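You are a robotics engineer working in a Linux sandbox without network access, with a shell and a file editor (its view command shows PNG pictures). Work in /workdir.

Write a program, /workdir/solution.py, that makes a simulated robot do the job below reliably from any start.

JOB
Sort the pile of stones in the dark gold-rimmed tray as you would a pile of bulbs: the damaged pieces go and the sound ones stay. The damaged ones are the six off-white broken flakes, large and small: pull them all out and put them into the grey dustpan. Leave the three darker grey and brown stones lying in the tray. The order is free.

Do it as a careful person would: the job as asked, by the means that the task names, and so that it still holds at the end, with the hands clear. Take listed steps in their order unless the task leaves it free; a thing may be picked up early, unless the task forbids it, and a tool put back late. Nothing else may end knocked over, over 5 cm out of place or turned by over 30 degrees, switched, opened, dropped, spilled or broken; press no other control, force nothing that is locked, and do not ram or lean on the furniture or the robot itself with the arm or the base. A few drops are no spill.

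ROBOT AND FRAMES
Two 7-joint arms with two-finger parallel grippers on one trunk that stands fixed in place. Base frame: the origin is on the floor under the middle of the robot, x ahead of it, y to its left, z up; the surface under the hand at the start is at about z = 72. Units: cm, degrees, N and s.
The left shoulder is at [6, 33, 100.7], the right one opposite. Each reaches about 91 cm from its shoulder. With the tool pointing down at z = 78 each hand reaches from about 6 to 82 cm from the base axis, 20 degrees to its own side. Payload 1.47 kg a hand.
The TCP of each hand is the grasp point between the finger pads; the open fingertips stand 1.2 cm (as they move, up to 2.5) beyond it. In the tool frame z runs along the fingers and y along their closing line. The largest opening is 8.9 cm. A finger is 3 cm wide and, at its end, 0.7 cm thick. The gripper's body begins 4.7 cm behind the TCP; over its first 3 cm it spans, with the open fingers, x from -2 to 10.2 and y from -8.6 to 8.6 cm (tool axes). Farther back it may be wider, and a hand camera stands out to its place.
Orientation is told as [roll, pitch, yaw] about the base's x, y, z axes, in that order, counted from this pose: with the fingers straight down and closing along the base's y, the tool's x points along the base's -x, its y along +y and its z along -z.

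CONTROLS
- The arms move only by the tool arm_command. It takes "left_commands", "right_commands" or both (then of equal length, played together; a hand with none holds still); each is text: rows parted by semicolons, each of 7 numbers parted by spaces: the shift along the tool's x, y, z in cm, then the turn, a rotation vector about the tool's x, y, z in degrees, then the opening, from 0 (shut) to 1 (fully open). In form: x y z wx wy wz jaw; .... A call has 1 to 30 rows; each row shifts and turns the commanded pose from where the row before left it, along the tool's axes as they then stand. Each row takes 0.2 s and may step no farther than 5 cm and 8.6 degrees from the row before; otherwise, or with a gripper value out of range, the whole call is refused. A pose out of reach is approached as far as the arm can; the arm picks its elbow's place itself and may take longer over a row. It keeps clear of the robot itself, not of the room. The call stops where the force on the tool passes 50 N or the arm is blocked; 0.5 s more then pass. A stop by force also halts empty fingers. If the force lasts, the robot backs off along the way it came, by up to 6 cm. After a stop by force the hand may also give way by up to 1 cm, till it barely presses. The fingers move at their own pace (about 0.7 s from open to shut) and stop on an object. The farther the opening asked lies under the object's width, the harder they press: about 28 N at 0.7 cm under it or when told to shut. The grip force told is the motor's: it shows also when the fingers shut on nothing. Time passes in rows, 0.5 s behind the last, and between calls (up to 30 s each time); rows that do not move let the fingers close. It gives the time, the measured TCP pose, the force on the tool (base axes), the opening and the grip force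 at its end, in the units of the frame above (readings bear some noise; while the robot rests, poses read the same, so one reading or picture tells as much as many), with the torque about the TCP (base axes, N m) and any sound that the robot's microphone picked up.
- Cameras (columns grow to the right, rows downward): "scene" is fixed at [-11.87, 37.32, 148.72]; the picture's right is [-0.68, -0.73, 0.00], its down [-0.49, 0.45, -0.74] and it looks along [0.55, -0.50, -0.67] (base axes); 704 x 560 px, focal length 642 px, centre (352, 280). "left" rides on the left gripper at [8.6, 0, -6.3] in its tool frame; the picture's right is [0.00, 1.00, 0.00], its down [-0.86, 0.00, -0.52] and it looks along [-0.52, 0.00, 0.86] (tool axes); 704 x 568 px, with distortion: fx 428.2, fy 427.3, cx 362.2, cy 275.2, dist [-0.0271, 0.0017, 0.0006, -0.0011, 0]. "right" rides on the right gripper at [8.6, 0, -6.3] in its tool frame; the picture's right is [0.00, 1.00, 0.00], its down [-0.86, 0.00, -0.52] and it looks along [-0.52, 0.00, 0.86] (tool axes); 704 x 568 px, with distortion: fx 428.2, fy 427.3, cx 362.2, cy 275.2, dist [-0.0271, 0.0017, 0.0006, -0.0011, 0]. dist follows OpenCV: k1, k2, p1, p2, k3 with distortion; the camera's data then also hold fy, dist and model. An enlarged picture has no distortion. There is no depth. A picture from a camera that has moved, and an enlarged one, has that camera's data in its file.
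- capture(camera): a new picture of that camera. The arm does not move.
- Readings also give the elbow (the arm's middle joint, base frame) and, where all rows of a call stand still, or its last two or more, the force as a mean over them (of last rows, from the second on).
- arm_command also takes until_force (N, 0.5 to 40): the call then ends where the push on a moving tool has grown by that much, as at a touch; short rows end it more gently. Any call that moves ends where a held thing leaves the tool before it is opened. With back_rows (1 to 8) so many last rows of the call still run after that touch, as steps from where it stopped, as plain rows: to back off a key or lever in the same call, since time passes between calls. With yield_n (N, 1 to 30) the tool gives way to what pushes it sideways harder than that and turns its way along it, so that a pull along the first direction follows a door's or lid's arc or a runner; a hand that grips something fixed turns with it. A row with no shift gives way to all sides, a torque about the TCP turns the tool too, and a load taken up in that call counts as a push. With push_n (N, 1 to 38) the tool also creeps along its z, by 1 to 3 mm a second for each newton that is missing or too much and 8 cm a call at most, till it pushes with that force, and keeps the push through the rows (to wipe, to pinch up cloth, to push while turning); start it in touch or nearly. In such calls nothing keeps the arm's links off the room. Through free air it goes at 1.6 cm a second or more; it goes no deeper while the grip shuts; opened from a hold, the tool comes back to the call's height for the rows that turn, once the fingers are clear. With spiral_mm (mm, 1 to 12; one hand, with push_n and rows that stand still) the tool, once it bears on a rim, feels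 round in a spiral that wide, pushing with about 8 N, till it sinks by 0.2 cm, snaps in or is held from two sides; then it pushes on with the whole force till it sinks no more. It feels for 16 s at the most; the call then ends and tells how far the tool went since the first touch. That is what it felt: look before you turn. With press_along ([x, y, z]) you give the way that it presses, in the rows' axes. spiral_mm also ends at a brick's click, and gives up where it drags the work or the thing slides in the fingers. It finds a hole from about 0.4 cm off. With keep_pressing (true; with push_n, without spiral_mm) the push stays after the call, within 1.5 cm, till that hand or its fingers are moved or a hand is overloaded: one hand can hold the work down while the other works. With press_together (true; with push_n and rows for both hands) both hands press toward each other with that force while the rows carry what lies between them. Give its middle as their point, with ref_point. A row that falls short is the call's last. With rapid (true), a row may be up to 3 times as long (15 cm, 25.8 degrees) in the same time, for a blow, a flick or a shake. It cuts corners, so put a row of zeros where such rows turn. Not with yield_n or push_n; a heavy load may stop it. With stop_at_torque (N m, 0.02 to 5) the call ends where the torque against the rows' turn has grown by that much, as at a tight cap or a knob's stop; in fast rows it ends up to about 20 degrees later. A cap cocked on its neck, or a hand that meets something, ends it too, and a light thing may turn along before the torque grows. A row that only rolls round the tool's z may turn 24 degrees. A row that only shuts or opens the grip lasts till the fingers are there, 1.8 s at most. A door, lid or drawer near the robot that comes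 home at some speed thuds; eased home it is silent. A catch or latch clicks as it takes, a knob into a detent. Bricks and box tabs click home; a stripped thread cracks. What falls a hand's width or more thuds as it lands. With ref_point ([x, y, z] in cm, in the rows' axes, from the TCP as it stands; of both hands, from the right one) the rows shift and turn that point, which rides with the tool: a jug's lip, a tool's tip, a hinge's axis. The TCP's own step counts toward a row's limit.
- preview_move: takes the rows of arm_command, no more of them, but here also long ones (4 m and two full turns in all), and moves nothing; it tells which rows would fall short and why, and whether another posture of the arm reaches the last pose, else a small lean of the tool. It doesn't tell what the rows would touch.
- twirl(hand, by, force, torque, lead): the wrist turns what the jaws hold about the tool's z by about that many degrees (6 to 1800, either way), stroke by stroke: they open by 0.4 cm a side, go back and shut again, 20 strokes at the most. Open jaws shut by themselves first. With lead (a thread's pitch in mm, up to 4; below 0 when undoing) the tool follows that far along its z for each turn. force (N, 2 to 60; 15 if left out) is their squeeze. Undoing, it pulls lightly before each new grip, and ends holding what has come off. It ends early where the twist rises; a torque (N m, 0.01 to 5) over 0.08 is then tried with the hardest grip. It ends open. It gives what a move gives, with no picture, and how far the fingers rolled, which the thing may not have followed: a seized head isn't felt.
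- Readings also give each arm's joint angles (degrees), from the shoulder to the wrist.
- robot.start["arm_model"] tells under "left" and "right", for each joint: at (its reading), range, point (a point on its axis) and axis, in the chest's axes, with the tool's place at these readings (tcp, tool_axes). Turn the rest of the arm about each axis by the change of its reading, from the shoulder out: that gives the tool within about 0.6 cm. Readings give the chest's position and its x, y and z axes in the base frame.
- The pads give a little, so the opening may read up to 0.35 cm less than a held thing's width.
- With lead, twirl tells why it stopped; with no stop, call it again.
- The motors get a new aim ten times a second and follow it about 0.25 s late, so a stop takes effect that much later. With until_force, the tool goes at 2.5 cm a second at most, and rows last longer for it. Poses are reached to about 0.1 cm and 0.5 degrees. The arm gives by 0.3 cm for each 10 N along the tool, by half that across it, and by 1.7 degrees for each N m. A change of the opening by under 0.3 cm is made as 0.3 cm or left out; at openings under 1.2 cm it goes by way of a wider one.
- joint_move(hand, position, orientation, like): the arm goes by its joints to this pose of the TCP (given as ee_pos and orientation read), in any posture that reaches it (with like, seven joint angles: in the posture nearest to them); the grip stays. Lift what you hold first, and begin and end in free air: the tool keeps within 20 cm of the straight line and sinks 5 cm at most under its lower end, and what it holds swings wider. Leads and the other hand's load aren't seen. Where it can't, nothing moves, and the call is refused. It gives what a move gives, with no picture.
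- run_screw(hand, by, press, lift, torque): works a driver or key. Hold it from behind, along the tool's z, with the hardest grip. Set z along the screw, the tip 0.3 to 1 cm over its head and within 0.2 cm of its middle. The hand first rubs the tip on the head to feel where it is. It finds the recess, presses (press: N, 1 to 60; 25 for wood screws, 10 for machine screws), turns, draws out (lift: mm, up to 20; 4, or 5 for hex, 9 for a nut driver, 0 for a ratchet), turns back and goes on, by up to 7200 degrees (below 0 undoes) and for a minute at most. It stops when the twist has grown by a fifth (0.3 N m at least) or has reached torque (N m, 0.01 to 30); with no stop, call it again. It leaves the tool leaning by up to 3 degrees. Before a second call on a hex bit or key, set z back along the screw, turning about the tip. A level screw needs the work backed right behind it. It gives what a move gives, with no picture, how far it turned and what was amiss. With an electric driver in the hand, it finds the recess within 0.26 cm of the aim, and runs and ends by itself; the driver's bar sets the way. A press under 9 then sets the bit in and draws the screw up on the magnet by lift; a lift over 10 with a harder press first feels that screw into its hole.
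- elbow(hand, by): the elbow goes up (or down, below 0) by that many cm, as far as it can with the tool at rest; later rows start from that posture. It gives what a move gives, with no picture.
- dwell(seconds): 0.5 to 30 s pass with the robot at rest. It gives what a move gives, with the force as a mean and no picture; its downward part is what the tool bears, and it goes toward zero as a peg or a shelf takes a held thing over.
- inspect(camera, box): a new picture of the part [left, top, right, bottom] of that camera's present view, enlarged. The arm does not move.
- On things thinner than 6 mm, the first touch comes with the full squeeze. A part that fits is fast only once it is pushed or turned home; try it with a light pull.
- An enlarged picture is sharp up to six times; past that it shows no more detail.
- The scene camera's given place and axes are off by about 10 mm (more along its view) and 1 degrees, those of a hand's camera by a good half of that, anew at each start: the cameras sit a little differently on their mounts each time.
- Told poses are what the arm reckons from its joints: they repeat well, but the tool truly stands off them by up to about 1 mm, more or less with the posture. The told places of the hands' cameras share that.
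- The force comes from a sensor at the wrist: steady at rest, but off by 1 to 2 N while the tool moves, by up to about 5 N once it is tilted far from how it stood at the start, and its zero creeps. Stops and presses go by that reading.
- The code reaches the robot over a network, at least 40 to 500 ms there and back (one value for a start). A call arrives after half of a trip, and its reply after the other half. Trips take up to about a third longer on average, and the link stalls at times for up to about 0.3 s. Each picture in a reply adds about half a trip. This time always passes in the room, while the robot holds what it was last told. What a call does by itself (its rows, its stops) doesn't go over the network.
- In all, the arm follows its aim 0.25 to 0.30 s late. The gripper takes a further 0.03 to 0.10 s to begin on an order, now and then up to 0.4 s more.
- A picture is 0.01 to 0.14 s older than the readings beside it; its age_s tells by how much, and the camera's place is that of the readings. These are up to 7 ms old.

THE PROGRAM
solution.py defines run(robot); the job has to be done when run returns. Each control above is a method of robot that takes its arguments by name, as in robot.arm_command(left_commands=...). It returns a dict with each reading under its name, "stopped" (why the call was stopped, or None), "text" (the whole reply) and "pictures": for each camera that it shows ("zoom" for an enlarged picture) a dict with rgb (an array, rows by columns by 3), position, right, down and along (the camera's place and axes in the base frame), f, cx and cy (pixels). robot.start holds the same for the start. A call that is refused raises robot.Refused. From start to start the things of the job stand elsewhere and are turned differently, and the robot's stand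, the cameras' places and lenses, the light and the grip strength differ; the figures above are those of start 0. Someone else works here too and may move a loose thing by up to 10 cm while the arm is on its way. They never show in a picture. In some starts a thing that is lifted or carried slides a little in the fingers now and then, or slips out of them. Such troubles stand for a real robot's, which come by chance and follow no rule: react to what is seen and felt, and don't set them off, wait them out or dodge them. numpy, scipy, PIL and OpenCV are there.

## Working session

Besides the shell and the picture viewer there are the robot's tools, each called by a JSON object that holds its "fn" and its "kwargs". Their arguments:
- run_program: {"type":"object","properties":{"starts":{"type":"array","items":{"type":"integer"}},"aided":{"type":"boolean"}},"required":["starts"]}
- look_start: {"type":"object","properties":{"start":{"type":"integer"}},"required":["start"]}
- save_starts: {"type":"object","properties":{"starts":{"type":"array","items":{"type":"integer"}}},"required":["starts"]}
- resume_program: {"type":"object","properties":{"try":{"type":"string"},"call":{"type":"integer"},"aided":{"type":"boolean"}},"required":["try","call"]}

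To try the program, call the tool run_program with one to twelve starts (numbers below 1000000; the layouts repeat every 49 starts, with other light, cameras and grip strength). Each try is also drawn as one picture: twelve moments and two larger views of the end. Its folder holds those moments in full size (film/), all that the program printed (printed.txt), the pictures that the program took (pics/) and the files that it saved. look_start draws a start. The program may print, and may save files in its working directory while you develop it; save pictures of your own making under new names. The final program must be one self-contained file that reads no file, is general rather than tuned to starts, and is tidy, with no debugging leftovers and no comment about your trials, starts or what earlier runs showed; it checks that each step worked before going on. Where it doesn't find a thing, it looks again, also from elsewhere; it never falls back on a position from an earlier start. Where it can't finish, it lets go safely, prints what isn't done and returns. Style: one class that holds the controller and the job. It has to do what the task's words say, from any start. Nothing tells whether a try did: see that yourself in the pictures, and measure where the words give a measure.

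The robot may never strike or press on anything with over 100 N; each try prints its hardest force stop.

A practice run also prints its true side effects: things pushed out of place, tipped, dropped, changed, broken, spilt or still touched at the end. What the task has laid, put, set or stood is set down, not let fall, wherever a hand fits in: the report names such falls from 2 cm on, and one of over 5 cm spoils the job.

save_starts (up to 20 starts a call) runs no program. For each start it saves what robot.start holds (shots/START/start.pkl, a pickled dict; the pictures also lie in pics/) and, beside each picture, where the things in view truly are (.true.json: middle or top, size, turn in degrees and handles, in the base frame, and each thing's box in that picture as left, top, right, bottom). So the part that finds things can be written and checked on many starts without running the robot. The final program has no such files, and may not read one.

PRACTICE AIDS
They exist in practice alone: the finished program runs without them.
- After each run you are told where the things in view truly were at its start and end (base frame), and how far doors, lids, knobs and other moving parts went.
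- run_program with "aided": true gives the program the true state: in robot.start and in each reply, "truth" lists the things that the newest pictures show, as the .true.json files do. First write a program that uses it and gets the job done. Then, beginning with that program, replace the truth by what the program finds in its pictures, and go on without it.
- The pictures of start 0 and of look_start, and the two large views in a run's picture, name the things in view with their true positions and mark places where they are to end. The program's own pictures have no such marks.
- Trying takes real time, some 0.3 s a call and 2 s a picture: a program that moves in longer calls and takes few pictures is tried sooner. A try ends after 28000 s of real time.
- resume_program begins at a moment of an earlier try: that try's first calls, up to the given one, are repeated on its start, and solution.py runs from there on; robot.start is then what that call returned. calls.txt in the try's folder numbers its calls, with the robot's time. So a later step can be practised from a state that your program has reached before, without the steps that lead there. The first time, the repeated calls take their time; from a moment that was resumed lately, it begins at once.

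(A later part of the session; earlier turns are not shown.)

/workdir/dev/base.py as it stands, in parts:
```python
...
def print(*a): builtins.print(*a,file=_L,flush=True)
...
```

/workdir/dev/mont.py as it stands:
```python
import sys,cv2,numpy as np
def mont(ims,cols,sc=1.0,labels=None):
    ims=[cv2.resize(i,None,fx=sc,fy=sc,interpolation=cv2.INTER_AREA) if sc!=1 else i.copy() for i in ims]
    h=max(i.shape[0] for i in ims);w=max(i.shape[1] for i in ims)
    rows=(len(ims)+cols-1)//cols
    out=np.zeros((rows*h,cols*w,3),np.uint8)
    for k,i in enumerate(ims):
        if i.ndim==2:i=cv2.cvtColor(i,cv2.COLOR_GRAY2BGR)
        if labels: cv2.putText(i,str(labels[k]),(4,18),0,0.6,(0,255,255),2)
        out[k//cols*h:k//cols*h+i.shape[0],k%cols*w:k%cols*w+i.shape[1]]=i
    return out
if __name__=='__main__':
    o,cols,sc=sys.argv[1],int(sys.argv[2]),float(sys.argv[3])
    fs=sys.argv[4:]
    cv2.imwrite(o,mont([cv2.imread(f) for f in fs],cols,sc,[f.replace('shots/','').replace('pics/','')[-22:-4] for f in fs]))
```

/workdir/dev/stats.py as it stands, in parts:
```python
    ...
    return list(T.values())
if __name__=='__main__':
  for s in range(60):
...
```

{"fn": "run_program", "kwargs": {"starts": [1,2,5,7,8,13,15,20,27,35], "aided": true}}

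```text
start 1: the program ran to its end; ended at 28 s after 24 calls; force stops 0; side effects: none; picture: runs/007_start1/film.png
truly, at the start (base frame, cm): plaster chip middle [54.1, 9.1, 74.3], turned -99.0 degrees; dustpan middle [52.7, -19.4, 75.2], turned 7.0 degrees; plaster chip middle [53.1, 15.9, 75.2], turned -90.0 degrees; plaster chip middle [45.0, 12.4, 75.5], turned -93.0 degrees; plaster chip middle [43.1, 22.2, 74.2], turned 0.0 degrees; plaster chip middle [36.1, 14.8, 73.7], turned -90.0 degrees; plaster chip middle [40.4, 5.0, 74.0], turned -30.0 degrees; stone middle [45.2, 14.9, 74.1], turned 0.0 degrees; plain tray middle [45.0, 13.0, 74.1], turned -90.0 degrees; stone middle [44.8, 10.5, 73.9], turned 0.0 degrees; brick chip middle [52.4, 13.9, 74.0], turned -90.0 degrees
truly, at the end (base frame, cm): plaster chip middle [54.1, 9.1, 74.3], turned -99.0 degrees; dustpan middle [52.7, -19.4, 75.2], turned 7.0 degrees; plaster chip middle [53.1, 15.9, 75.2], turned -90.0 degrees; plaster chip middle [45.0, 12.4, 75.5], turned -93.0 degrees; plaster chip middle [43.1, 22.2, 74.2], turned 0.0 degrees; plaster chip middle [36.1, 14.8, 73.7], turned -90.0 degrees; plaster chip middle [40.4, 5.0, 74.0], turned -30.0 degrees; stone middle [44.8, 10.5, 73.9], turned 0.0 degrees; plain tray middle [45.0, 13.0, 74.1], turned -90.0 degrees; stone middle [45.2, 14.9, 74.1], turned 0.0 degrees; brick chip middle [52.4, 13.9, 74.0], turned -90.0 degrees; knotted plastic bag middle [33.4, 64.5, 74.0]; plain tray middle [62.2, 68.7, 95.2], turned 36.0 degrees; plain tray middle [62.5, 69.4, 96.3], turned -72.0 degrees; plain tray middle [62.7, 70.0, 97.4], turned -162.0 degrees; plain tray middle [62.0, 68.5, 94.1], turned -90.0 degrees

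start 2: the program ran to its end; ended at 38 s after 24 calls; force stops 0; side effects: none; picture: runs/007_start2/film.png
truly, at the start (base frame, cm): plaster chip middle [54.1, 4.1, 74.3], turned -99.0 degrees; dustpan middle [49.5, -33.1, 75.2], turned -116.0 degrees; plaster chip middle [53.1, 10.9, 75.2], turned -90.0 degrees; plaster chip middle [45.0, 7.4, 75.5], turned -93.0 degrees; plaster chip middle [43.1, 17.2, 74.2], turned 0.0 degrees; plaster chip middle [36.1, 9.8, 73.7], turned -90.0 degrees; plaster chip middle [40.4, 0.0, 74.0], turned -30.0 degrees; stone middle [45.2, 9.9, 74.1], turned 0.0 degrees; plain tray middle [45.0, 8.0, 74.1], turned -90.0 degrees; brick chip middle [52.4, 8.9, 74.0], turned -90.0 degrees; stone middle [44.8, 5.5, 73.9], turned 0.0 degrees
truly, at the end (base frame, cm): plaster chip middle [54.1, 4.1, 74.3], turned -99.0 degrees; dustpan middle [49.5, -33.1, 75.2], turned -116.0 degrees; plaster chip middle [53.1, 10.9, 75.2], turned -90.0 degrees; plaster chip middle [45.0, 7.4, 75.5], turned -93.0 degrees; plaster chip middle [43.1, 17.2, 74.2], turned 0.0 degrees; plaster chip middle [36.1, 9.8, 73.7], turned -90.0 degrees; plaster chip middle [40.4, 0.0, 74.0], turned -30.0 degrees; knotted plastic bag middle [33.4, 59.5, 74.0]; stone middle [44.8, 5.5, 73.9], turned 0.0 degrees; plain tray middle [45.0, 8.0, 74.1], turned -90.0 degrees; plain tray middle [62.0, 63.5, 94.1], turned -90.0 degrees; plain tray middle [61.7, 63.3, 93.0], turned 36.0 degrees; stone middle [45.2, 9.9, 74.1], turned 0.0 degrees; plain tray middle [61.7, 63.0, 91.8], turned 72.0 degrees; plain tray middle [61.6, 63.1, 90.7], turned 144.0 degrees; brick chip middle [52.4, 8.9, 74.0], turned -90.0 degrees

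start 5: the program ran to its end; ended at 31 s after 24 calls; force stops 0; side effects: none; picture: runs/007_start5/film.png
truly, at the start (base frame, cm): plaster chip middle [59.1, 9.1, 74.3], turned -99.0 degrees; dustpan middle [54.6, -25.3, 75.2], turned -43.0 degrees; plaster chip middle [58.1, 15.9, 75.2], turned -90.0 degrees; plaster chip middle [50.0, 12.4, 75.5], turned -93.0 degrees; plaster chip middle [48.1, 22.2, 74.2], turned 0.0 degrees; plaster chip middle [41.1, 14.8, 73.7], turned -90.0 degrees; plaster chip middle [45.4, 5.0, 74.0], turned -30.0 degrees; stone middle [50.2, 14.9, 74.1], turned 0.0 degrees; plain tray middle [50.0, 13.0, 74.1], turned -90.0 degrees; stone middle [49.8, 10.5, 73.9], turned 0.0 degrees; brick chip middle [57.4, 13.9, 74.0], turned -90.0 degrees
truly, at the end (base frame, cm): plaster chip middle [59.1, 9.1, 74.3], turned -99.0 degrees; dustpan middle [54.6, -25.3, 75.2], turned -43.0 degrees; plaster chip middle [58.1, 15.9, 75.2], turned -90.0 degrees; plaster chip middle [50.0, 12.4, 75.5], turned -93.0 degrees; plaster chip middle [48.1, 22.2, 74.2], turned 0.0 degrees; plaster chip middle [41.1, 14.8, 73.7], turned -90.0 degrees; plaster chip middle [45.4, 5.0, 74.0], turned -30.0 degrees; stone middle [49.8, 10.5, 73.9], turned 0.0 degrees; plain tray middle [50.0, 13.0, 74.1], turned -90.0 degrees; knotted plastic bag middle [38.4, 64.5, 74.0]; stone middle [50.2, 14.9, 74.1], turned 0.0 degrees; brick chip middle [57.4, 13.9, 74.0], turned -90.0 degrees

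start 7: the program ran to its end; ended at 32 s after 24 calls; force stops 0; side effects: none; picture: runs/007_start7/film.png
truly, at the start (base frame, cm): plaster chip middle [59.1, 14.1, 74.3], turned -99.0 degrees; dustpan middle [46.6, -22.1, 75.2], turned -88.0 degrees; plaster chip middle [58.1, 20.9, 75.2], turned -90.0 degrees; plaster chip middle [50.0, 17.4, 75.5], turned -93.0 degrees; plaster chip middle [48.1, 27.2, 74.2], turned 0.0 degrees; plaster chip middle [41.1, 19.8, 73.7], turned -90.0 degrees; plaster chip middle [45.4, 10.0, 74.0], turned -30.0 degrees; stone middle [50.2, 19.9, 74.1], turned 0.0 degrees; stone middle [49.8, 15.5, 73.9], turned 0.0 degrees; plain tray middle [50.0, 18.0, 74.1], turned -90.0 degrees; brick chip middle [57.4, 18.9, 74.0], turned -90.0 degrees
truly, at the end (base frame, cm): plaster chip middle [59.1, 14.1, 74.3], turned -99.0 degrees; dustpan middle [46.6, -22.1, 75.2], turned -88.0 degrees; plaster chip middle [58.1, 20.9, 75.2], turned -90.0 degrees; plaster chip middle [50.0, 17.4, 75.5], turned -93.0 degrees; plaster chip middle [48.1, 27.2, 74.2], turned 0.0 degrees; plaster chip middle [41.1, 19.8, 73.7], turned -90.0 degrees; plaster chip middle [45.4, 10.0, 74.0], turned -30.0 degrees; stone middle [49.8, 15.5, 73.9], turned 0.0 degrees; knotted plastic bag middle [38.4, 69.5, 74.0]; plain tray middle [50.0, 18.0, 74.1], turned -90.0 degrees

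start 8: the program ran to its end; ended at 30 s after 24 calls; force stops 0; side effects: none; picture: runs/007_start8/film.png
truly, at the start (base frame, cm): plaster chip middle [54.1, 4.1, 74.3], turned -99.0 degrees; dustpan middle [37.1, -32.3, 75.2], turned 12.0 degrees; plaster chip middle [53.1, 10.9, 75.2], turned -90.0 degrees; plaster chip middle [45.0, 7.4, 75.5], turned -93.0 degrees; plaster chip middle [43.1, 17.2, 74.2], turned 0.0 degrees; plaster chip middle [36.1, 9.8, 73.7], turned -90.0 degrees; plaster chip middle [40.4, 0.0, 74.0], turned -30.0 degrees; plain tray middle [62.2, 63.7, 95.2], turned 36.0 degrees; plain tray middle [62.0, 63.5, 94.1], turned -90.0 degrees; plain tray middle [61.7, 63.3, 93.0], turned 36.0 degrees; plain tray middle [61.7, 63.0, 91.8], turned 72.0 degrees; plain tray middle [61.6, 63.1, 90.7], turned 144.0 degrees; plain tray middle [61.6, 62.9, 89.6], turned 72.0 degrees; plain tray middle [61.6, 62.9, 88.5], turned -126.0 degrees; work stool middle [88.2, 22.2, 89.7], turned -62.0 degrees; plain tray middle [61.6, 63.0, 87.4], turned -144.0 degrees
truly, at the end (base frame, cm): plaster chip middle [54.1, 4.1, 74.3], turned -99.0 degrees; dustpan middle [37.1, -32.3, 75.2], turned 12.0 degrees; plaster chip middle [53.1, 10.9, 75.2], turned -90.0 degrees; plaster chip middle [45.0, 7.4, 75.5], turned -93.0 degrees; plaster chip middle [43.1, 17.2, 74.2], turned 0.0 degrees; plaster chip middle [36.1, 9.8, 73.7], turned -90.0 degrees; plaster chip middle [40.4, 0.0, 74.0], turned -30.0 degrees; knotted plastic bag middle [33.4, 59.5, 74.0]; stone middle [44.8, 5.5, 73.9], turned 0.0 degrees; plain tray middle [62.2, 63.7, 95.2], turned 36.0 degrees; plain tray middle [62.0, 63.5, 94.1], turned -90.0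 degrees; plain tray middle [61.7, 63.3, 93.0], turned 36.0 degrees; plain tray middle [61.7, 63.0, 91.8], turned 72.0 degrees; plain tray middle [45.0, 8.0, 74.1], turned -90.0 degrees; plain tray middle [61.6, 63.1, 90.7], turned 144.0 degrees; plain tray middle [61.6, 62.9, 89.6], turned 72.0 degrees

start 13: the program ran to its end; ended at 28 s after 24 calls; force stops 0; side effects: none; picture: runs/007_start13/film.png
truly, at the start (base frame, cm): plaster chip middle [54.1, 4.1, 74.3], turned -99.0 degrees; dustpan middle [54.4, -32.3, 75.2], turned -62.0 degrees; plaster chip middle [53.1, 10.9, 75.2], turned -90.0 degrees; plaster chip middle [45.0, 7.4, 75.5], turned -93.0 degrees; plaster chip middle [43.1, 17.2, 74.2], turned 0.0 degrees; plaster chip middle [36.1, 9.8, 73.7], turned -90.0 degrees; plaster chip middle [40.4, 0.0, 74.0], turned -30.0 degrees; stone middle [44.8, 5.5, 73.9], turned 0.0 degrees; stone middle [45.2, 9.9, 74.1], turned 0.0 degrees; plain tray middle [45.0, 8.0, 74.1], turned -90.0 degrees; brick chip middle [52.4, 8.9, 74.0], turned -90.0 degrees
truly, at the end (base frame, cm): plaster chip middle [54.1, 4.1, 74.3], turned -99.0 degrees; dustpan middle [54.4, -32.3, 75.2], turned -62.0 degrees; plaster chip middle [53.1, 10.9, 75.2], turned -90.0 degrees; plaster chip middle [45.0, 7.4, 75.5], turned -93.0 degrees; plaster chip middle [43.1, 17.2, 74.2], turned 0.0 degrees; plaster chip middle [36.1, 9.8, 73.7], turned -90.0 degrees; plaster chip middle [40.4, 0.0, 74.0], turned -30.0 degrees; knotted plastic bag middle [33.4, 59.5, 74.0]; stone middle [44.8, 5.5, 73.9], turned 0.0 degrees; plain tray middle [45.0, 8.0, 74.1], turned -90.0 degrees; plain tray middle [62.2, 63.7, 95.2], turned 36.0 degrees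; brick chip middle [52.4, 8.9, 74.0], turned -90.0 degrees; plain tray middle [62.5, 64.4, 96.3], turned -72.0 degrees; plain tray middle [62.7, 65.0, 97.4], turned -162.0 degrees; stone middle [45.2, 9.9, 74.1], turned 0.0 degrees; plain tray middle [62.0, 63.5, 94.1], turned -90.0 degrees

start 15: the program ran to its end; ended at 33 s after 24 calls; force stops 0; side effects: none; picture: runs/007_start15/film.png
truly, at the start (base frame, cm): plaster chip middle [54.1, 14.1, 74.3], turned -99.0 degrees; dustpan middle [40.5, -17.7, 75.2], turned -19.0 degrees; plaster chip middle [53.1, 20.9, 75.2], turned -90.0 degrees; plaster chip middle [45.0, 17.4, 75.5], turned -93.0 degrees; plaster chip middle [43.1, 27.2, 74.2], turned 0.0 degrees; plaster chip middle [36.1, 19.8, 73.7], turned -90.0 degrees; plaster chip middle [40.4, 10.0, 74.0], turned -30.0 degrees; stone middle [44.8, 15.5, 73.9], turned 0.0 degrees; plain tray middle [45.0, 18.0, 74.1], turned -90.0 degrees; stone middle [45.2, 19.9, 74.1], turned 0.0 degrees; brick chip middle [52.4, 18.9, 74.0], turned -90.0 degrees
truly, at the end (base frame, cm): plaster chip middle [54.1, 14.1, 74.3], turned -99.0 degrees; dustpan middle [40.5, -17.7, 75.2], turned -19.0 degrees; plaster chip middle [53.1, 20.9, 75.2], turned -90.0 degrees; plaster chip middle [45.0, 17.4, 75.5], turned -93.0 degrees; plaster chip middle [43.1, 27.2, 74.2], turned 0.0 degrees; plaster chip middle [36.1, 19.8, 73.7], turned -90.0 degrees; plaster chip middle [40.4, 10.0, 74.0], turned -30.0 degrees; stone middle [44.8, 15.5, 73.9], turned 0.0 degrees; knotted plastic bag middle [33.4, 69.5, 74.0]; plain tray middle [45.0, 18.0, 74.1], turned -90.0 degrees; stone middle [45.2, 19.9, 74.1], turned 0.0 degrees

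start 20: the program ran to its end; ended at 36 s after 24 calls; force stops 0; side effects: none; picture: runs/007_start20/film.png
truly, at the start (base frame, cm): plaster chip middle [54.1, 14.1, 74.3], turned -99.0 degrees; dustpan middle [32.9, -20.0, 75.2], turned 79.0 degrees; plaster chip middle [53.1, 20.9, 75.2], turned -90.0 degrees; plaster chip middle [45.0, 17.4, 75.5], turned -93.0 degrees; plaster chip middle [43.1, 27.2, 74.2], turned 0.0 degrees; plaster chip middle [36.1, 19.8, 73.7], turned -90.0 degrees; plaster chip middle [40.4, 10.0, 74.0], turned -30.0 degrees; stone middle [45.2, 19.9, 74.1], turned 0.0 degrees; plain tray middle [45.0, 18.0, 74.1], turned -90.0 degrees; stone middle [44.8, 15.5, 73.9], turned 0.0 degrees; brick chip middle [52.4, 18.9, 74.0], turned -90.0 degrees
truly, at the end (base frame, cm): plaster chip middle [54.1, 14.1, 74.3], turned -99.0 degrees; dustpan middle [32.9, -20.0, 75.2], turned 79.0 degrees; plaster chip middle [53.1, 20.9, 75.2], turned -90.0 degrees; plaster chip middle [45.0, 17.4, 75.5], turned -93.0 degrees; plaster chip middle [43.1, 27.2, 74.2], turned 0.0 degrees; plaster chip middle [36.1, 19.8, 73.7], turned -90.0 degrees; plaster chip middle [40.4, 10.0, 74.0], turned -30.0 degrees; knotted plastic bag middle [33.4, 69.5, 74.0]

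start 27: the program ran to its end; ended at 34 s after 24 calls; force stops 0; side effects: none; picture: runs/007_start27/film.png
truly, at the start (base frame, cm): plaster chip middle [59.1, 4.1, 74.3], turned -99.0 degrees; dustpan middle [36.7, -45.4, 75.2], turned 95.0 degrees; plaster chip middle [58.1, 10.9, 75.2], turned -90.0 degrees; plaster chip middle [50.0, 7.4, 75.5], turned -93.0 degrees; plaster chip middle [48.1, 17.2, 74.2], turned 0.0 degrees; plaster chip middle [41.1, 9.8, 73.7], turned -90.0 degrees; plaster chip middle [45.4, 0.0, 74.0], turned -30.0 degrees; stone middle [50.2, 9.9, 74.1], turned 0.0 degrees; plain tray middle [50.0, 8.0, 74.1], turned -90.0 degrees; stone middle [49.8, 5.5, 73.9], turned 0.0 degrees; brick chip middle [57.4, 8.9, 74.0], turned -90.0 degrees
truly, at the end (base frame, cm): plaster chip middle [59.1, 4.1, 74.3], turned -99.0 degrees; dustpan middle [36.7, -45.4, 75.2], turned 95.0 degrees; plaster chip middle [58.1, 10.9, 75.2], turned -90.0 degrees; plaster chip middle [50.0, 7.4, 75.5], turned -93.0 degrees; plaster chip middle [48.1, 17.2, 74.2], turned 0.0 degrees; plaster chip middle [41.1, 9.8, 73.7], turned -90.0 degrees; plaster chip middle [45.4, 0.0, 74.0], turned -30.0 degrees; knotted plastic bag middle [38.4, 59.5, 74.0]; lid of the wax tin middle [57.0, -60.0, 74.1], turned -90.0 degrees; tin of wax middle [57.0, -60.0, 73.2], turned -90.0 degrees

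start 35: the program ran to its end; ended at 30 s after 24 calls; force stops 0; side effects: none; picture: runs/007_start35/film.png
truly, at the start (base frame, cm): plaster chip middle [59.1, 14.1, 74.3], turned -99.0 degrees; dustpan middle [62.9, -21.0, 75.2], turned 78.0 degrees; plaster chip middle [58.1, 20.9, 75.2], turned -90.0 degrees; plaster chip middle [50.0, 17.4, 75.5], turned -93.0 degrees; plaster chip middle [48.1, 27.2, 74.2], turned 0.0 degrees; plaster chip middle [41.1, 19.8, 73.7], turned -90.0 degrees; plaster chip middle [45.4, 10.0, 74.0], turned -30.0 degrees; stone middle [49.8, 15.5, 73.9], turned 0.0 degrees; stone middle [50.2, 19.9, 74.1], turned 0.0 degrees; plain tray middle [50.0, 18.0, 74.1], turned -90.0 degrees; brick chip middle [57.4, 18.9, 74.0], turned -90.0 degrees
truly, at the end (base frame, cm): plaster chip middle [59.1, 14.1, 74.3], turned -99.0 degrees; dustpan middle [62.9, -21.0, 75.2], turned 78.0 degrees; plaster chip middle [58.1, 20.9, 75.2], turned -90.0 degrees; plaster chip middle [50.0, 17.4, 75.5], turned -93.0 degrees; plaster chip middle [48.1, 27.2, 74.2], turned 0.0 degrees; plaster chip middle [41.1, 19.8, 73.7], turned -90.0 degrees; plaster chip middle [45.4, 10.0, 74.0], turned -30.0 degrees; stone middle [49.8, 15.5, 73.9], turned 0.0 degrees; plain tray middle [50.0, 18.0, 74.1], turned -90.0 degrees; brick chip middle [57.4, 18.9, 74.0], turned -90.0 degrees; stone middle [50.2, 19.9, 74.1], turned 0.0 degrees; knotted plastic bag middle [38.4, 69.5, 74.0]
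truly, parts that move: cooler handle turns from 0 (shut) to 126 (open) degrees: -0 at the start, -0 to -0 on the way, -0 at the end
```

```bash
cd /workdir && cat > dev/data.py <<'E'
import pickle,glob,numpy as np,cv2,sys
sys.path.insert(0,'/workdir/dev')
from mont import mont
def load(s,run='007'):
    st,log=pickle.load(open(f'/workdir/runs/{run}_start{s}/log.pkl','rb'))
    V={}
    for tag,c,r,state in log: V.setdefault(tag,[]).append(r['pictures'][c])
    return st,V
S=[1,2,5,7,8,13,15,20,27,35]
def show(ims,cols,sc=1,labels=None,name='m'): cv2.imwrite(f'/workdir/dev/{name}.png',mont([np.ascontiguousarray(i[...,::-1]) if i.ndim==3 else i for i in ims],cols,sc,labels))
E
cd dev; python3 -c "
from data import *
ims=[];L=[]
for s in S[:7]:
    st,V=load(s); ims+=[v['rgb'] for v in V['tray']];L+=[s]*7
show(ims,7,.39,L)
"; grep -h "^go" ../runs/007_start7/log.txt ../runs/007_start20/log.txt | cut -c1-110
```

```text
go [ 26  50 112] -> [26.04, 50.0, 112.04] [0.0, 0.1, -0.1] F [0.1, -0.7, -0.4] gap 8.87 0.1 t 2.8 
go [42.7  14.72 98.  ] -> [42.77, 14.8, 98.07] [-0.3, 0.1, 24.2] F [-0.2, 0.1, 0.4] gap 8.87 0.0 t 4.4 
go [42.8  21.48 96.  ] -> [42.72, 21.44, 96.0] [0.1, 0.3, -25.8] F [-0.1, -0.1, 0.2] gap 8.87 0.1 t 6.7 
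go [47.33 20.96 94.  ] -> [47.39, 20.96, 94.05] [0.2, 0.1, -75.8] F [-0.1, 0.1, 0.0] gap 8.87 0.0 t 9.2 
go [51.09 19.26 90.  ] -> [51.13, 19.29, 89.97] [0.0, -0.2, -130.9] F [-0.2, 0.0, 0.3] gap 8.87 0.1 t 11.5 
go [53.32 15.79 94.  ] -> [53.19, 15.77, 94.12] [-0.1, 0.1, 174.3] F [-0.2, 0.1, 0.2] gap 8.87 0.1 t 13.8 
go [54.5  11.38 96.  ] -> [54.48, 11.45, 95.91] [-0.2, 0.0, 124.4] F [0.0, 0.0, 0.1] gap 8.87 0.1 t 16.1 
go [47.82 10.3  98.  ] -> [47.9, 10.27, 98.02] [-0.1, 0.3, 74.1] F [-0.4, 0.1, -0.1] gap 8.87 0.0 t 18.5 
go [ 43.5  -33.69 102.  ] -> [43.47, -33.6, 101.85] [0.2, -0.1, 74.9] F [-0.2, 0.1, -0.2] gap 8.87 0.0 t 22.1 
go [ 52.58 -22.62  96.  ] -> [52.56, -22.68, 96.05] [0.2, 0.1, 174.9] F [-0.2, -0.1, -0.1] gap 8.87 0.1 t 26.4
go [ 46.25 -18.12  90.  ] -> [46.22, -18.12, 90.08] [0.0, 0.2, -84.8] F [-0.1, -0.2, 0.1] gap 8.87 0.0 t 29.9 
go [ 38.11 -13.62 102.  ] -> [38.14, -13.64, 102.02] [0.0, -0.1, -44.9] F [0.1, -0.3, 0.0] gap 8.87 0.0 t 31.8
go [ 26  50 112] -> [25.96, 50.02, 112.01] [-0.2, -0.4, 0.0] F [0.0, -0.2, -0.1] gap 8.88 0.0 t 1.9 
go [37.91 14.29 98.  ] -> [37.84, 14.31, 97.93] [0.0, 0.2, 27.8] F [0.2, 0.4, -0.2] gap 8.88 0.1 t 4.2 
go [37.6  21.05 96.  ] -> [37.61, 21.01, 95.99] [0.1, 0.0, -22.6] F [0.2, 0.0, -0.2] gap 8.88 0.0 t 7.0 
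go [43.49 22.77 94.  ] -> [43.51, 22.79, 94.14] [0.1, -0.3, -72.4] F [0.1, -0.1, 0.1] gap 8.88 0.1 t 9.7 
go [46.82 20.38 90.  ] -> [46.84, 20.4, 89.98] [0.0, 0.2, -127.4] F [0.2, 0.0, 0.4] gap 8.88 0.0 t 12.5 
go [50.   17.79 94.  ] -> [50.01, 17.8, 93.88] [-0.1, -0.1, 177.6] F [-0.1, 0.3, 0.0] gap 8.88 0.0 t 15.3 
go [49.88 11.66 96.  ] -> [49.85, 11.66, 96.02] [0.3, -0.1, 127.5] F [0.1, 0.1, 0.0] gap 8.88 0.0 t 18.2 
go [43.28 10.19 98.  ] -> [43.31, 10.14, 97.99] [-0.2, -0.4, 77.7] F [0.1, 0.0, 0.4] gap 8.88 0.1 t 21.1 
go [ 32.02 -31.97 102.  ] -> [32.04, -31.87, 102.15] [-0.2, 0.1, 85.9] F [0.5, 0.1, -0.3] gap 8.88 0.0 t 24.6 
go [ 38.87 -19.39  96.  ] -> [38.85, -19.44, 96.04] [0.3, -0.1, -174.0] F [0.1, -0.2, -0.3] gap 8.88 0.0 t 28.
go [ 31.81 -16.15  90.  ] -> [31.82, -16.06, 90.01] [0.2, 0.1, -74.5] F [0.5, 0.1, 0.3] gap 8.88 0.0 t 32.6 
go [ 22.98 -13.25 102.  ] -> [23.01, -13.32, 102.11] [0.1, 0.1, -34.2] F [0.3, -0.3, -0.1] gap 8.88 0.1 t 35.3
```

View /workdir/dev/m.png

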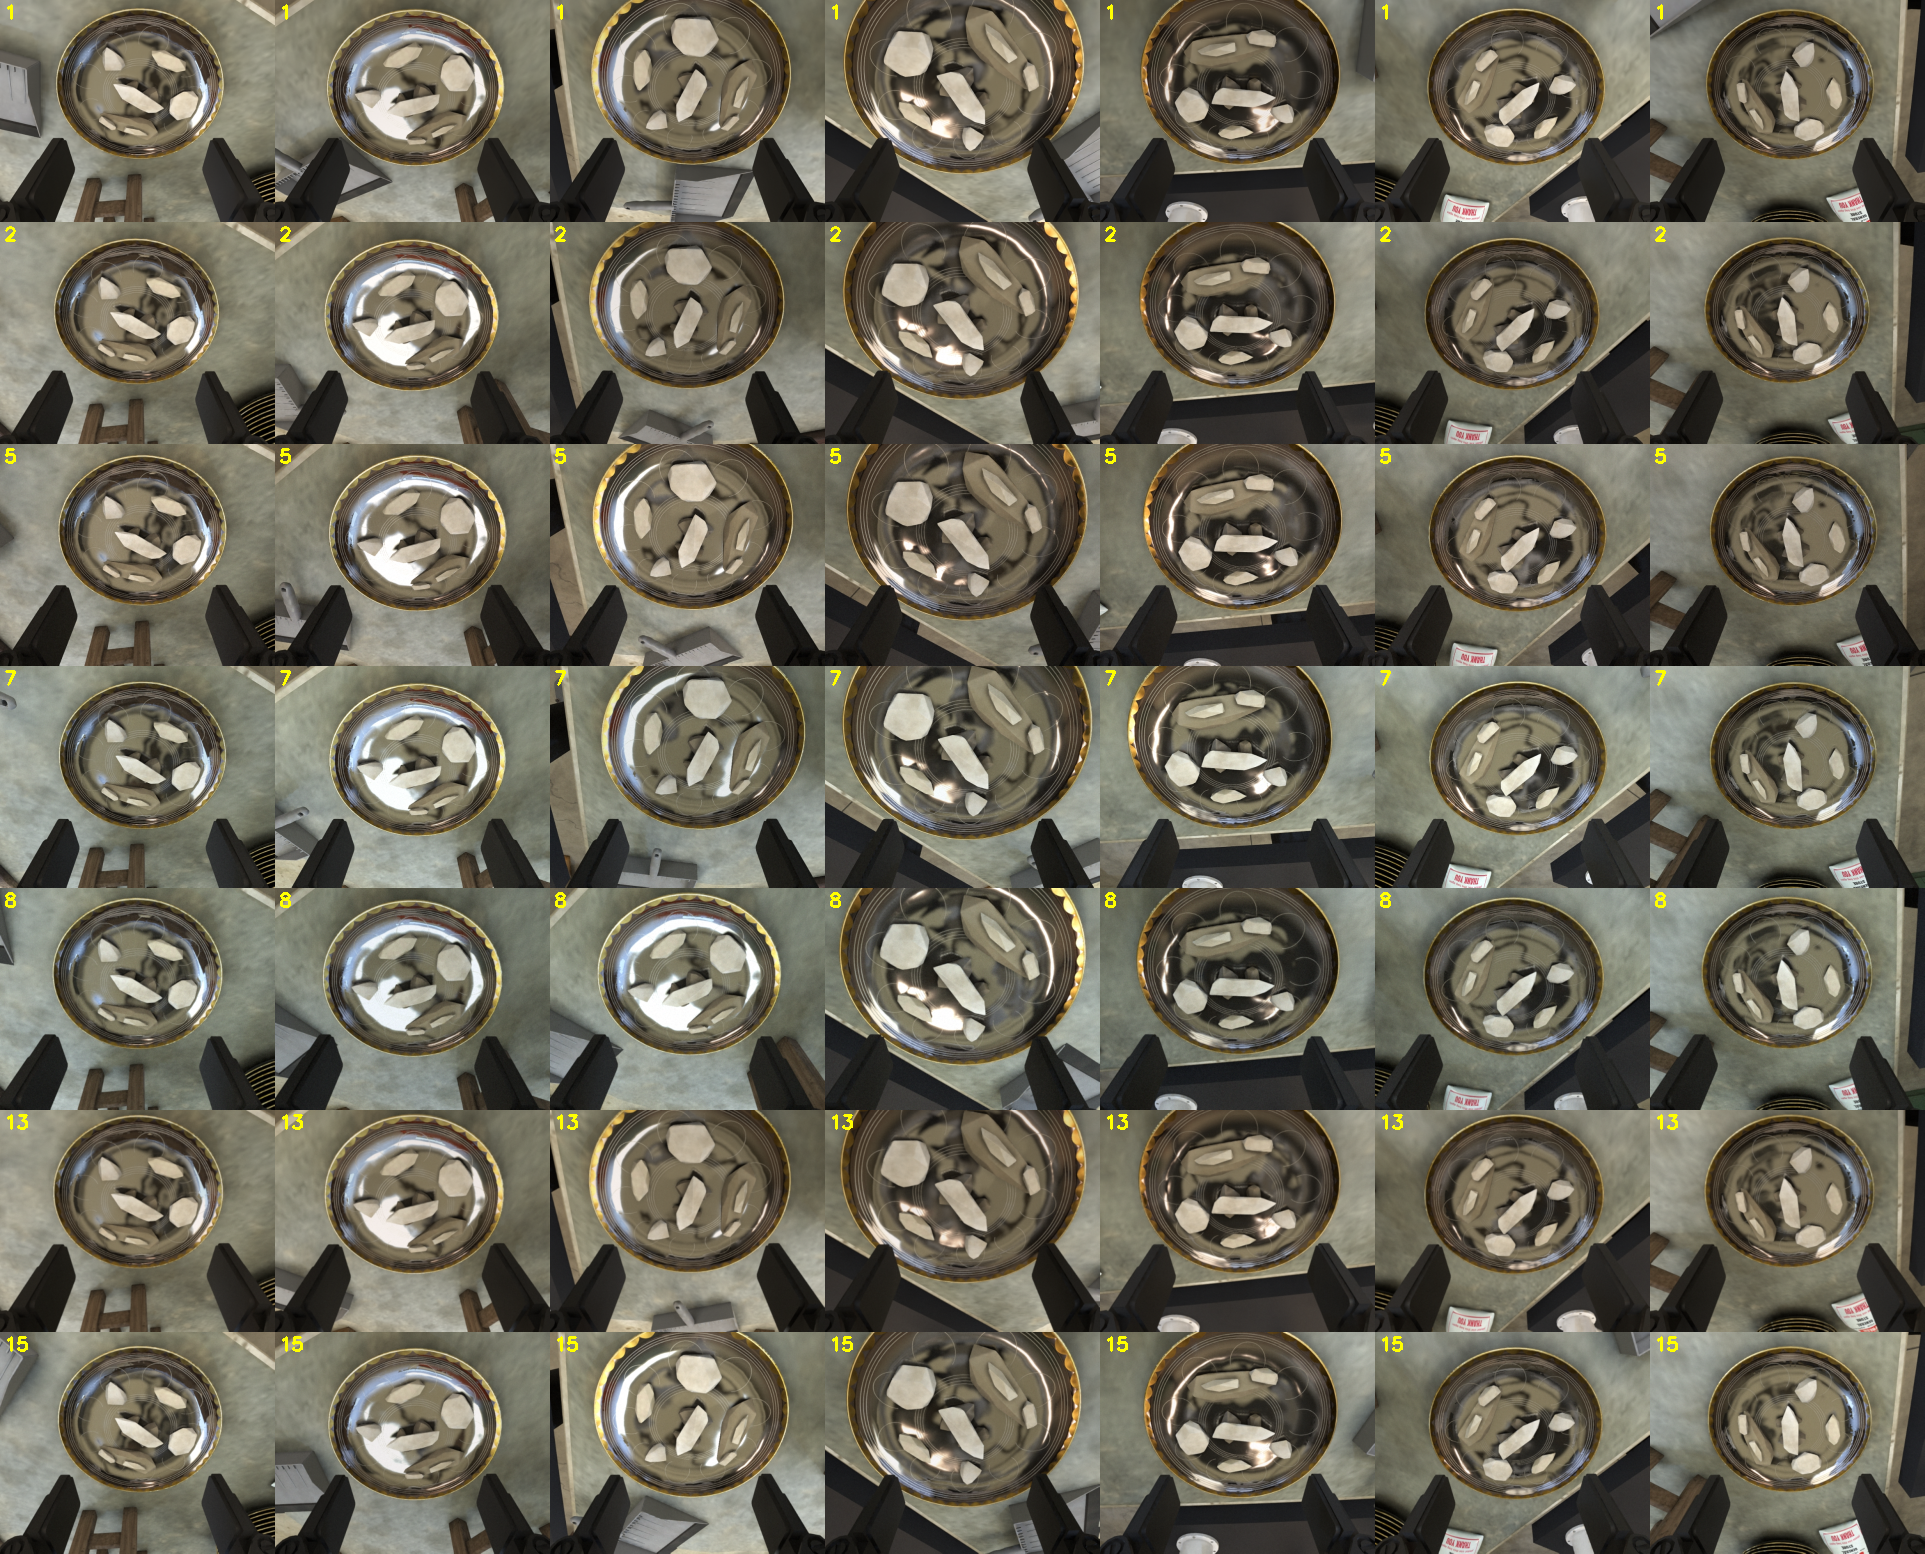

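```bash
cd /workdir/dev; grep -h "^go" ../runs/007_start8/log.txt | head -5 | cut -c1-210; grep -c stopped ../runs/007*/log.txt; sed -n 5,8p ../runs/007_start8/calls.txt | cut -c1-400;  python3 -c "
from data import *
st,log=pickle.load(open('../runs/007_start8/log.pkl','rb')); print(log[2][3]['text'][-700:])
ims=[]
for s,k in ((2,0),(13,4)):
    st,V=load(s); ims+=[V['tray'][k]['rgb']]
for s,k in ((2,0),(2,1),(27,2),(35,3)):
    st,V=load(s); ims+=[V['pan'][k]['rgb']]
show(ims,3,.9)
"
```

```text
go [ 26  50 112] -> [25.94, 49.93, 112.03] [0.1, -0.4, 0.1] F [-0.2, -0.1, -0.2] gap 8.87 0.0 t 2.4 
go [37.55  5.08 98.  ] -> [37.56, 5.07, 98.03] [-0.1, 0.0, 21.3] F [0.1, 0.1, 0.4] gap 8.87 0.0 t 4.5 
go [37.97 11.83 96.  ] -> [37.87, 11.9, 96.0] [0.0, 0.3, -28.4] F [-0.3, 0.5, -0.1] gap 8.87 0.1 t 6.8 
go [44.01 12.9  94.  ] -> [38.94, 11.93, 95.69] [0.0, 0.1, -35.6] F [0.0, 0.0, 0.1] gap 8.87 0.1 t 8.0 
go [47.07 10.17 90.  ] -> [47.09, 10.16, 90.0] [0.0, 0.0, -133.6] F [0.0, -0.1, 0.1] gap 8.87 0.0 t 11.4 
../runs/007_start1/log.txt:0
../runs/007_start13/log.txt:0
../runs/007_start15/log.txt:0
../runs/007_start2/log.txt:0
../runs/007_start20/log.txt:0
../runs/007_start27/log.txt:0
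../runs/007_start35/log.txt:0
../runs/007_start5/log.txt:0
../runs/007_start7/log.txt:0
../runs/007_start8/log.txt:0
5 6.9 s capture
6 8.0 s arm_command
7 8.1 s capture
8 11.4 s arm_command
gles: [54.5, -73.2, -34.0, 120.7, -39.5, 122.2, -160.2]
left_elbow: [-7.2, 56.5, 113.29]
right_ee_pos: [38.94, 11.93, 95.69]
right_orientation: [0.0, 0.1, -35.6]
right_contact_force: [0.0, 0.0, 0.1]
right_wrist_torque: [0.0, 0.0, 0.01]
right_finger_gap: 8.87
right_grasp_force: 0.1
right_joint angles: [175.4, -56.6, -89.8, 92.5, -56.5, 88.7, -56.8]
right_elbow: [30.79, -29.7, 116.81]
right hand out of reach, approached as far as the arm can: row 2 (row 2: joint 1 at its end (1 is at the shoulder); short by 0.9 cm and 7.0 degrees)
right joints allow a turn about the tool's z of: [230.0, -120.0]
chest position: [-0.02, 0.01, 100.7]
chest axes: [[1.0, 0.0, 0.0], [0.0, 1.0, 0.0], [0.0, 0.0, 1.0]]
```

View /workdir/dev/m.png

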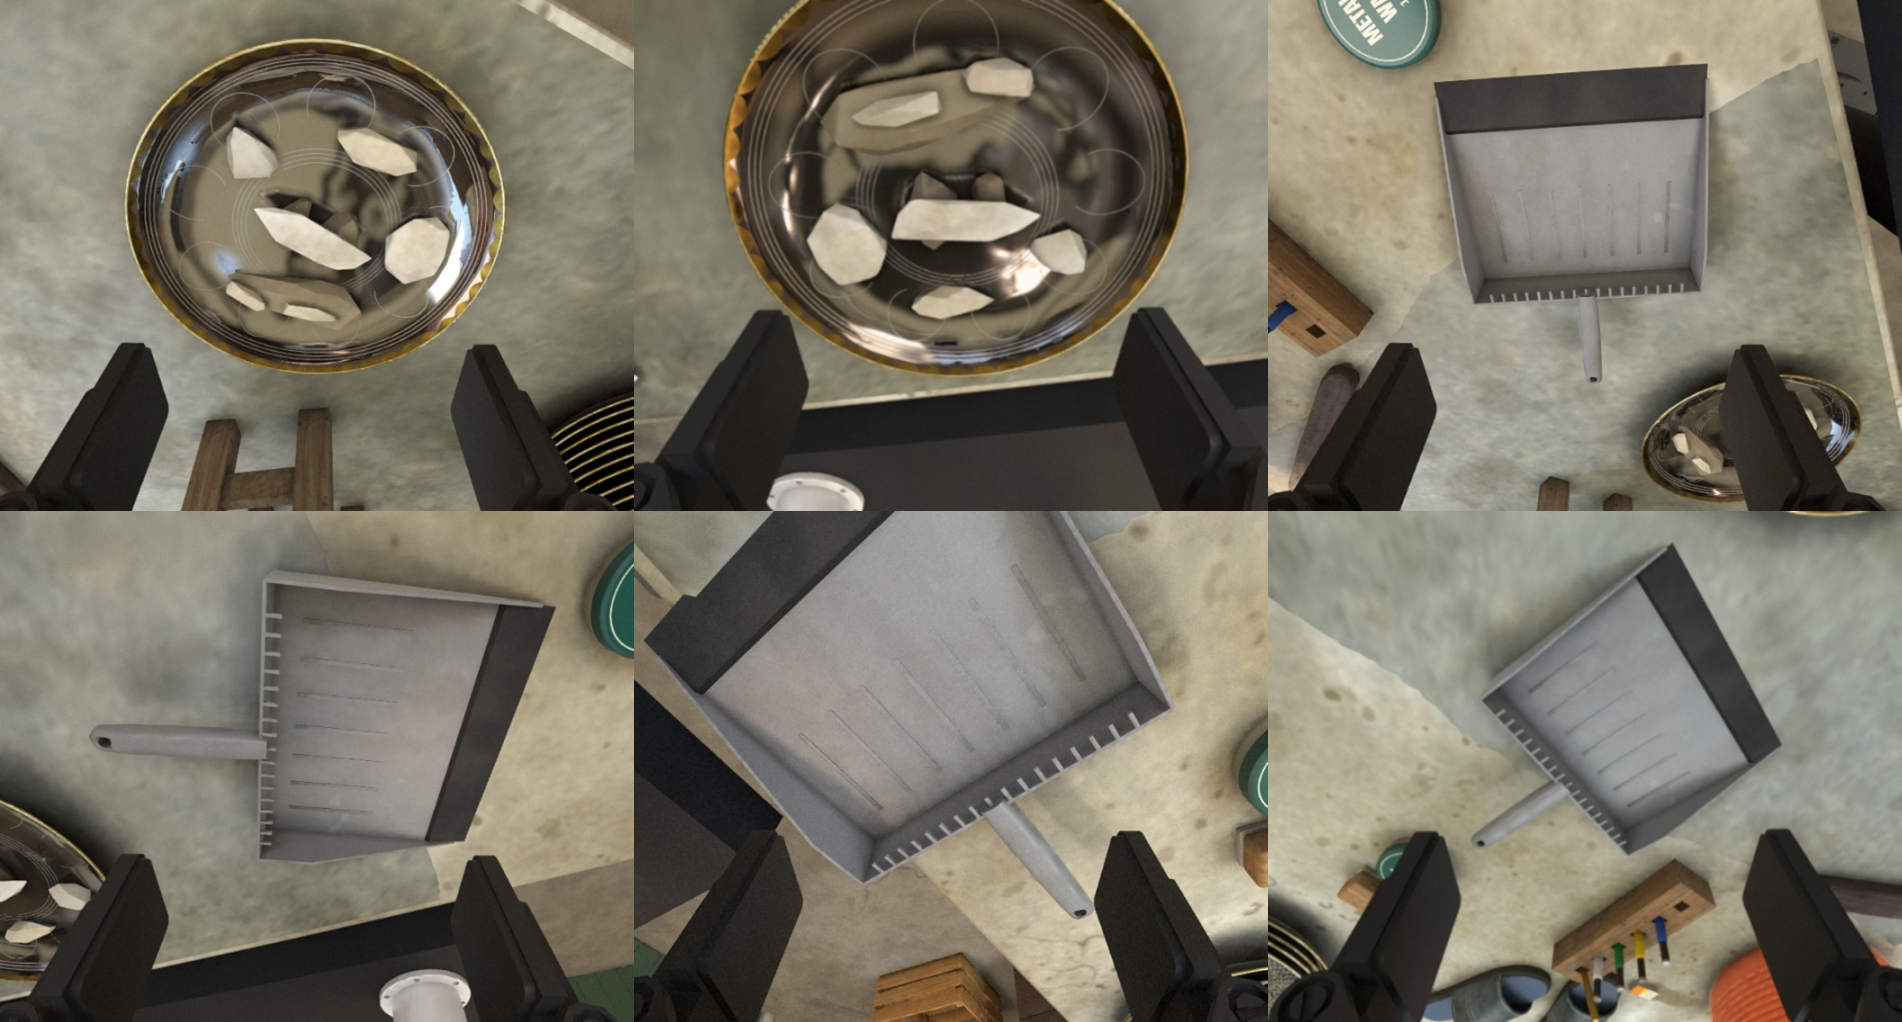

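```bash
cd /workdir/dev; python3 -c "
import pickle,numpy as np
np.set_printoptions(suppress=True,precision=0,linewidth=200)
R=[];L=[]
for s in range(60):
    d=pickle.load(open(f'../shots/{s}/start.pkl','rb')); R.append(d['right_joint angles']);L.append(d['left_joint angles'])
R=np.array(R);L=np.array(L)
for A in R,L: print(np.percentile(A,[0,10,50,90,100],axis=0))
print(R[8])
for s in (8,1,2,13):
  st,log=pickle.load(open(f'../runs/007_start{s}/log.pkl','rb'))
  print(s,np.array([st['right_joint angles']]+[l[3]['right_joint angles'] for l in log[:11:2]]))
"
cat > cal.py <<'E'
from data import *
from scipy.spatial.transform import Rotation as Rot
from scipy.optimize import least_squares
from scipy import ndimage as ndi
import json
def frame(v,fix=np.zeros(6)):
    A=np.stack([v['right'],v['down'],v['along']],1)
    return v['position']+A@fix[:3],A@Rot.from_rotvec(fix[3:]).as_matrix()
def project(v,P,fix=np.zeros(6)):
    o,A=frame(v,fix); q=(P-o)@A; z=np.maximum(q[...,2],1e-3);x=q[...,0]/z;y=q[...,1]/z
    if 'dist' in v:
        k1,k2,p1,p2,k3=v['dist'];r=np.minimum(x*x+y*y,3);g=1+r*(k1+r*(k2+r*k3))
        x,y=x*g+2*p1*x*y+p2*(r+2*x*x),y*g+p1*(r+2*y*y)+2*p2*x*y
    return np.stack([v['cx']+v['f']*x,v['cy']+v.get('fy',v['f'])*y],-1)
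def sample(im,uv):
    sh=uv.shape[:-1]; uv=uv.astype(np.float32).reshape(-1,sh[-1],2)
    o=cv2.remap(im,uv[...,0],uv[...,1],cv2.INTER_LINEAR,borderMode=cv2.BORDER_CONSTANT,borderValue=0)
    return o.reshape(sh+im.shape[2:])
def valid(v):
    m=np.zeros(v['rgb'].shape[:2],np.uint8);m[2:-2,2:-2]=1
    for sg in(-1,1):
        poly=np.array([[170,360],[270,360],[400,568],[150,568],[150,440]]);poly=np.c_[362+sg*poly[:,0],poly[:,1]]
        cv2.fillPoly(m,[poly.astype(np.int32)],0)
    return m.astype(np.float32)
def truec(s):
    st,_=load(s); f=[t for t in st['truth'] if t.get('size')==[11.5,4.0,1.4]][0]['centre']; return np.array([f[0],f[1]+.6])
ang=np.radians(np.arange(0,360,2.));U=np.c_[np.cos(ang),np.sin(ang),0*ang]
def edges(v,c,R,fix,span):
    ring=project(v,c+R*U,fix); out=project(v,c+(R+.1)*U,fix)-ring
    t=np.roll(ring,-1,0)-np.roll(ring,1,0);n=np.c_[t[:,1],-t[:,0]];n/=np.linalg.norm(n,axis=1)[:,None];n*=np.sign((n*out).sum(1))[:,None]
    d=np.arange(-span-4,span+4.01,.5)
    uv=ring[:,None]+d[None,:,None]*n[:,None]
    ok=sample(valid(v),uv).min(1)>.99
    rgb=sample(v['rgb'].astype(np.float32),uv)
    gold=(rgb[...,0]-rgb[...,2]*1.25)
    g=-ndi.gaussian_filter1d(gold,2,axis=1,order=1);g[:,:8]=0;g[:,-8:]=0
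    k=g.argmax(1).clip(1,len(d)-2);i=np.arange(len(k));a,b,cc=g[i,k-1],g[i,k],g[i,k+1]
    off=d[k]+.5*.5*(a-cc)/np.minimum(a-2*b+cc,-1e-6)
    ok&=b>1.5
    return ok,ring+off[:,None]*n,n
def calibrate(V,c0,free=True):
    x=np.r_[np.zeros(6),c0,76.0,16.1]
    for span in(30,8,3):
        E=[edges(v,x[6:9],x[9],x[:6],span) for v in V]
        def res(x):
            r=[((project(v,x[6:9]+x[9]*U,x[:6])-p)*n).sum(1)[ok] for v,(ok,p,n) in zip(V,E)]
            return np.concatenate(r+[x[:3]/.5,x[3:6]/.01,(x[8:]-[76,16.1])*(.1 if free else 100)])
        o=least_squares(res,x,loss='soft_l1',f_scale=.5,x_scale=[1,1,1,.02,.02,.02,1,1,1,1]);x=o.x
    return x,np.median(np.abs(o.fun)),len(o.fun)
if __name__=='__main__':
    np.set_printoptions(suppress=True,precision=2,linewidth=200)
    for s in S:
        st,V=load(s);c=truec(s)
        for free in (True,False):
            x,e,n=calibrate(V['tray'],c+[.5,-.5],free)
            print(s,x[:3],np.degrees(x[3:6]),x[6:8]-c,x[8:],round(e,2),n)
E
python3 cal.py
```

```text
[[   5.  -35.  -65.   84.  -31.   68. -150.]
 [  28.  -27.  -51.  105.  -20.   72. -148.]
 [  45.  -15.   -9.  114.   -2.   80. -141.]
 [  83.    1.    6.  121.    0.   84. -139.]
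 [  95.   14.   27.  124.    1.   87. -135.]]
[[ -90.  -57. -116.   97.  -48.   69. -166.]
 [  21.  -48.  -54.  116.  -32.   73. -159.]
 [  62.  -29.  -39.  121.  -18.   82. -147.]
 [  83.  -18.   -8.  128.   -2.   95. -107.]
 [ 110.   67.   98.  131.   58.  104.  162.]]
[  94.  -32.  -65.  122.  -30.   75. -139.]
8 [[  94.  -32.  -65.  122.  -30.   75. -139.]
 [ 159.  -16. -102.  109.  -17.   68. -138.]
 [ 175.  -57.  -90.   92.  -56.   89.  -57.]
 [ 173.  -55. -100.   84.  -54.   86.   81.]
 [ 148.  -26.  -94.  108.  -27.   72.  171.]
 [  91.  -75.  -62.  131.  -59.  100.   68.]
 [ 116.  -85.  -43.  136.  -49.  116.  -36.]]
1 [[  44.  -13.   -5.  113.   -1.   80. -141.]
 [  50.   11.    3.  101.   -1.   68. -151.]
 [  60.   35.   -9.   74.    6.   72.  -54.]
 [  65.   37.  -29.   74.   18.   73.   42.]
 [  94.   18.  -54.  101.   16.   70.  141.]
 [ 134.  -42.  -99.   97.  -42.   79.   46.]
 [ 130.  -57.  -67.  112.  -51.   96.  -66.]]
2 [[  85.  -24.  -50.  114.  -18.   83. -140.]
 [  96.    6.  -47.  110.    5.   66. -155.]
 [  91.   38.  -56.   85.   32.   74.  -70.]
 [  91.   50.  -74.   84.   48.   81.   24.]
 [ 113.   57. -102.  105.   55.   91.  112.]
 [  65.   13.  -73.  112.   14.   64.    7.]
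 [  71.  -26.  -46.  125.  -20.   75.  -87.]]
13 [[  83.  -22.  -50.  119.  -17.   76. -141.]
 [  93.    6.  -45.  110.    5.   66. -154.]
 [  90.   37.  -54.   86.   31.   73.  -69.]
 [  90.   48.  -72.   85.   46.   80.   25.]
 [ 114.   56. -101.  106.   54.   90.  113.]
 [  50.   25.  -61.  100.   24.   69.    2.]
 [  56.  -11.  -38.  117.   -7.   71. -100.]]
1 [0.33 0.35 0.05] [-0.24 -0.46  0.81] [ 0.12 -0.1 ] [75.99 15.99] 1.02 1120
1 [ 0.16  0.36 -0.13] [-0.26 -0.16  0.53] [ 0.1  -0.07] [76.  16.1] 0.73 1120
2 [ 0.45 -2.46  2.9 ] [-0.29  0.46  0.02] [-0.06  0.07] [72.05 16.02] 0.69 1123
2 [ 0.25 -0.4  -0.61] [-0.28  0.82 -0.46] [-0.08  0.09] [76.  16.1] 0.6 1125
5 [ 0.52 -0.47  1.65] [ 0.17 -1.38  1.65] [-0.13 -0.04] [74.61 15.76] 0.93 1114
5 [0.52 0.19 0.26] [ 0.07 -1.38  1.66] [-0.13 -0.03] [76.   15.88] 0.93 1114
7 [ 0.26 -0.24 -0.23] [-0.41 -1.    2.06] [0.15 0.04] [76.74 15.71] 1.07 1092
7 [ 0.25 -0.74  0.13] [-0.61 -0.98  2.1 ] [0.16 0.07] [76.   15.87] 1.05 1095
8 [1.21 0.07 0.2 ] [-0.57 -1.3   1.5 ] [-0.03 -0.14] [76.61 15.78] 1.07 1131
8 [ 1.23 -0.33  0.58] [-0.7  -1.32  1.48] [-0.02 -0.14] [76.   15.86] 1.11 1129
13 [0.3  0.64 0.34] [-0.64 -0.15  1.83] [ 0.11 -0.  ] [76.34 15.81] 1.05 1118
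13 [0.24 0.43 0.41] [-0.72 -0.03  1.7 ] [0.1  0.01] [76.   15.94] 1.08 1119
15 [ 0.48 -2.3   3.18] [-0.12 -0.81  2.38] [ 0.14 -0.09] [71.7  15.93] 0.97 1128
15 [ 0.32 -0.13 -0.76] [-0.21 -0.54  2.19] [ 0.11 -0.06] [76.   16.09] 0.77 1127
20 [ 0.64 -0.96  1.11] [-0.05 -1.53  2.27] [-0.03  0.1 ] [74.97 15.87] 0.9 1104
20 [ 0.59 -0.48  0.01] [-0.14 -1.41  2.03] [-0.04  0.12] [76. 16.] 0.87 1106
27 [ 0.55  0.31 -0.03] [-0.37 -0.3   0.5 ] [0.02 0.09] [76.01 15.98] 0.78 1123
27 [ 0.43  0.31 -0.23] [-0.4  -0.08  0.28] [0.   0.12] [76.  16.1] 0.7 1122
35 [-0.36 -1.73  2.78] [-0.22  0.2   0.39] [-0.02  0.22] [71.97 16.09] 0.61 1113
35 [-0.35  0.34 -0.69] [-0.24  0.17  0.47] [-0.02  0.22] [76.  16.1] 0.61 1115
```

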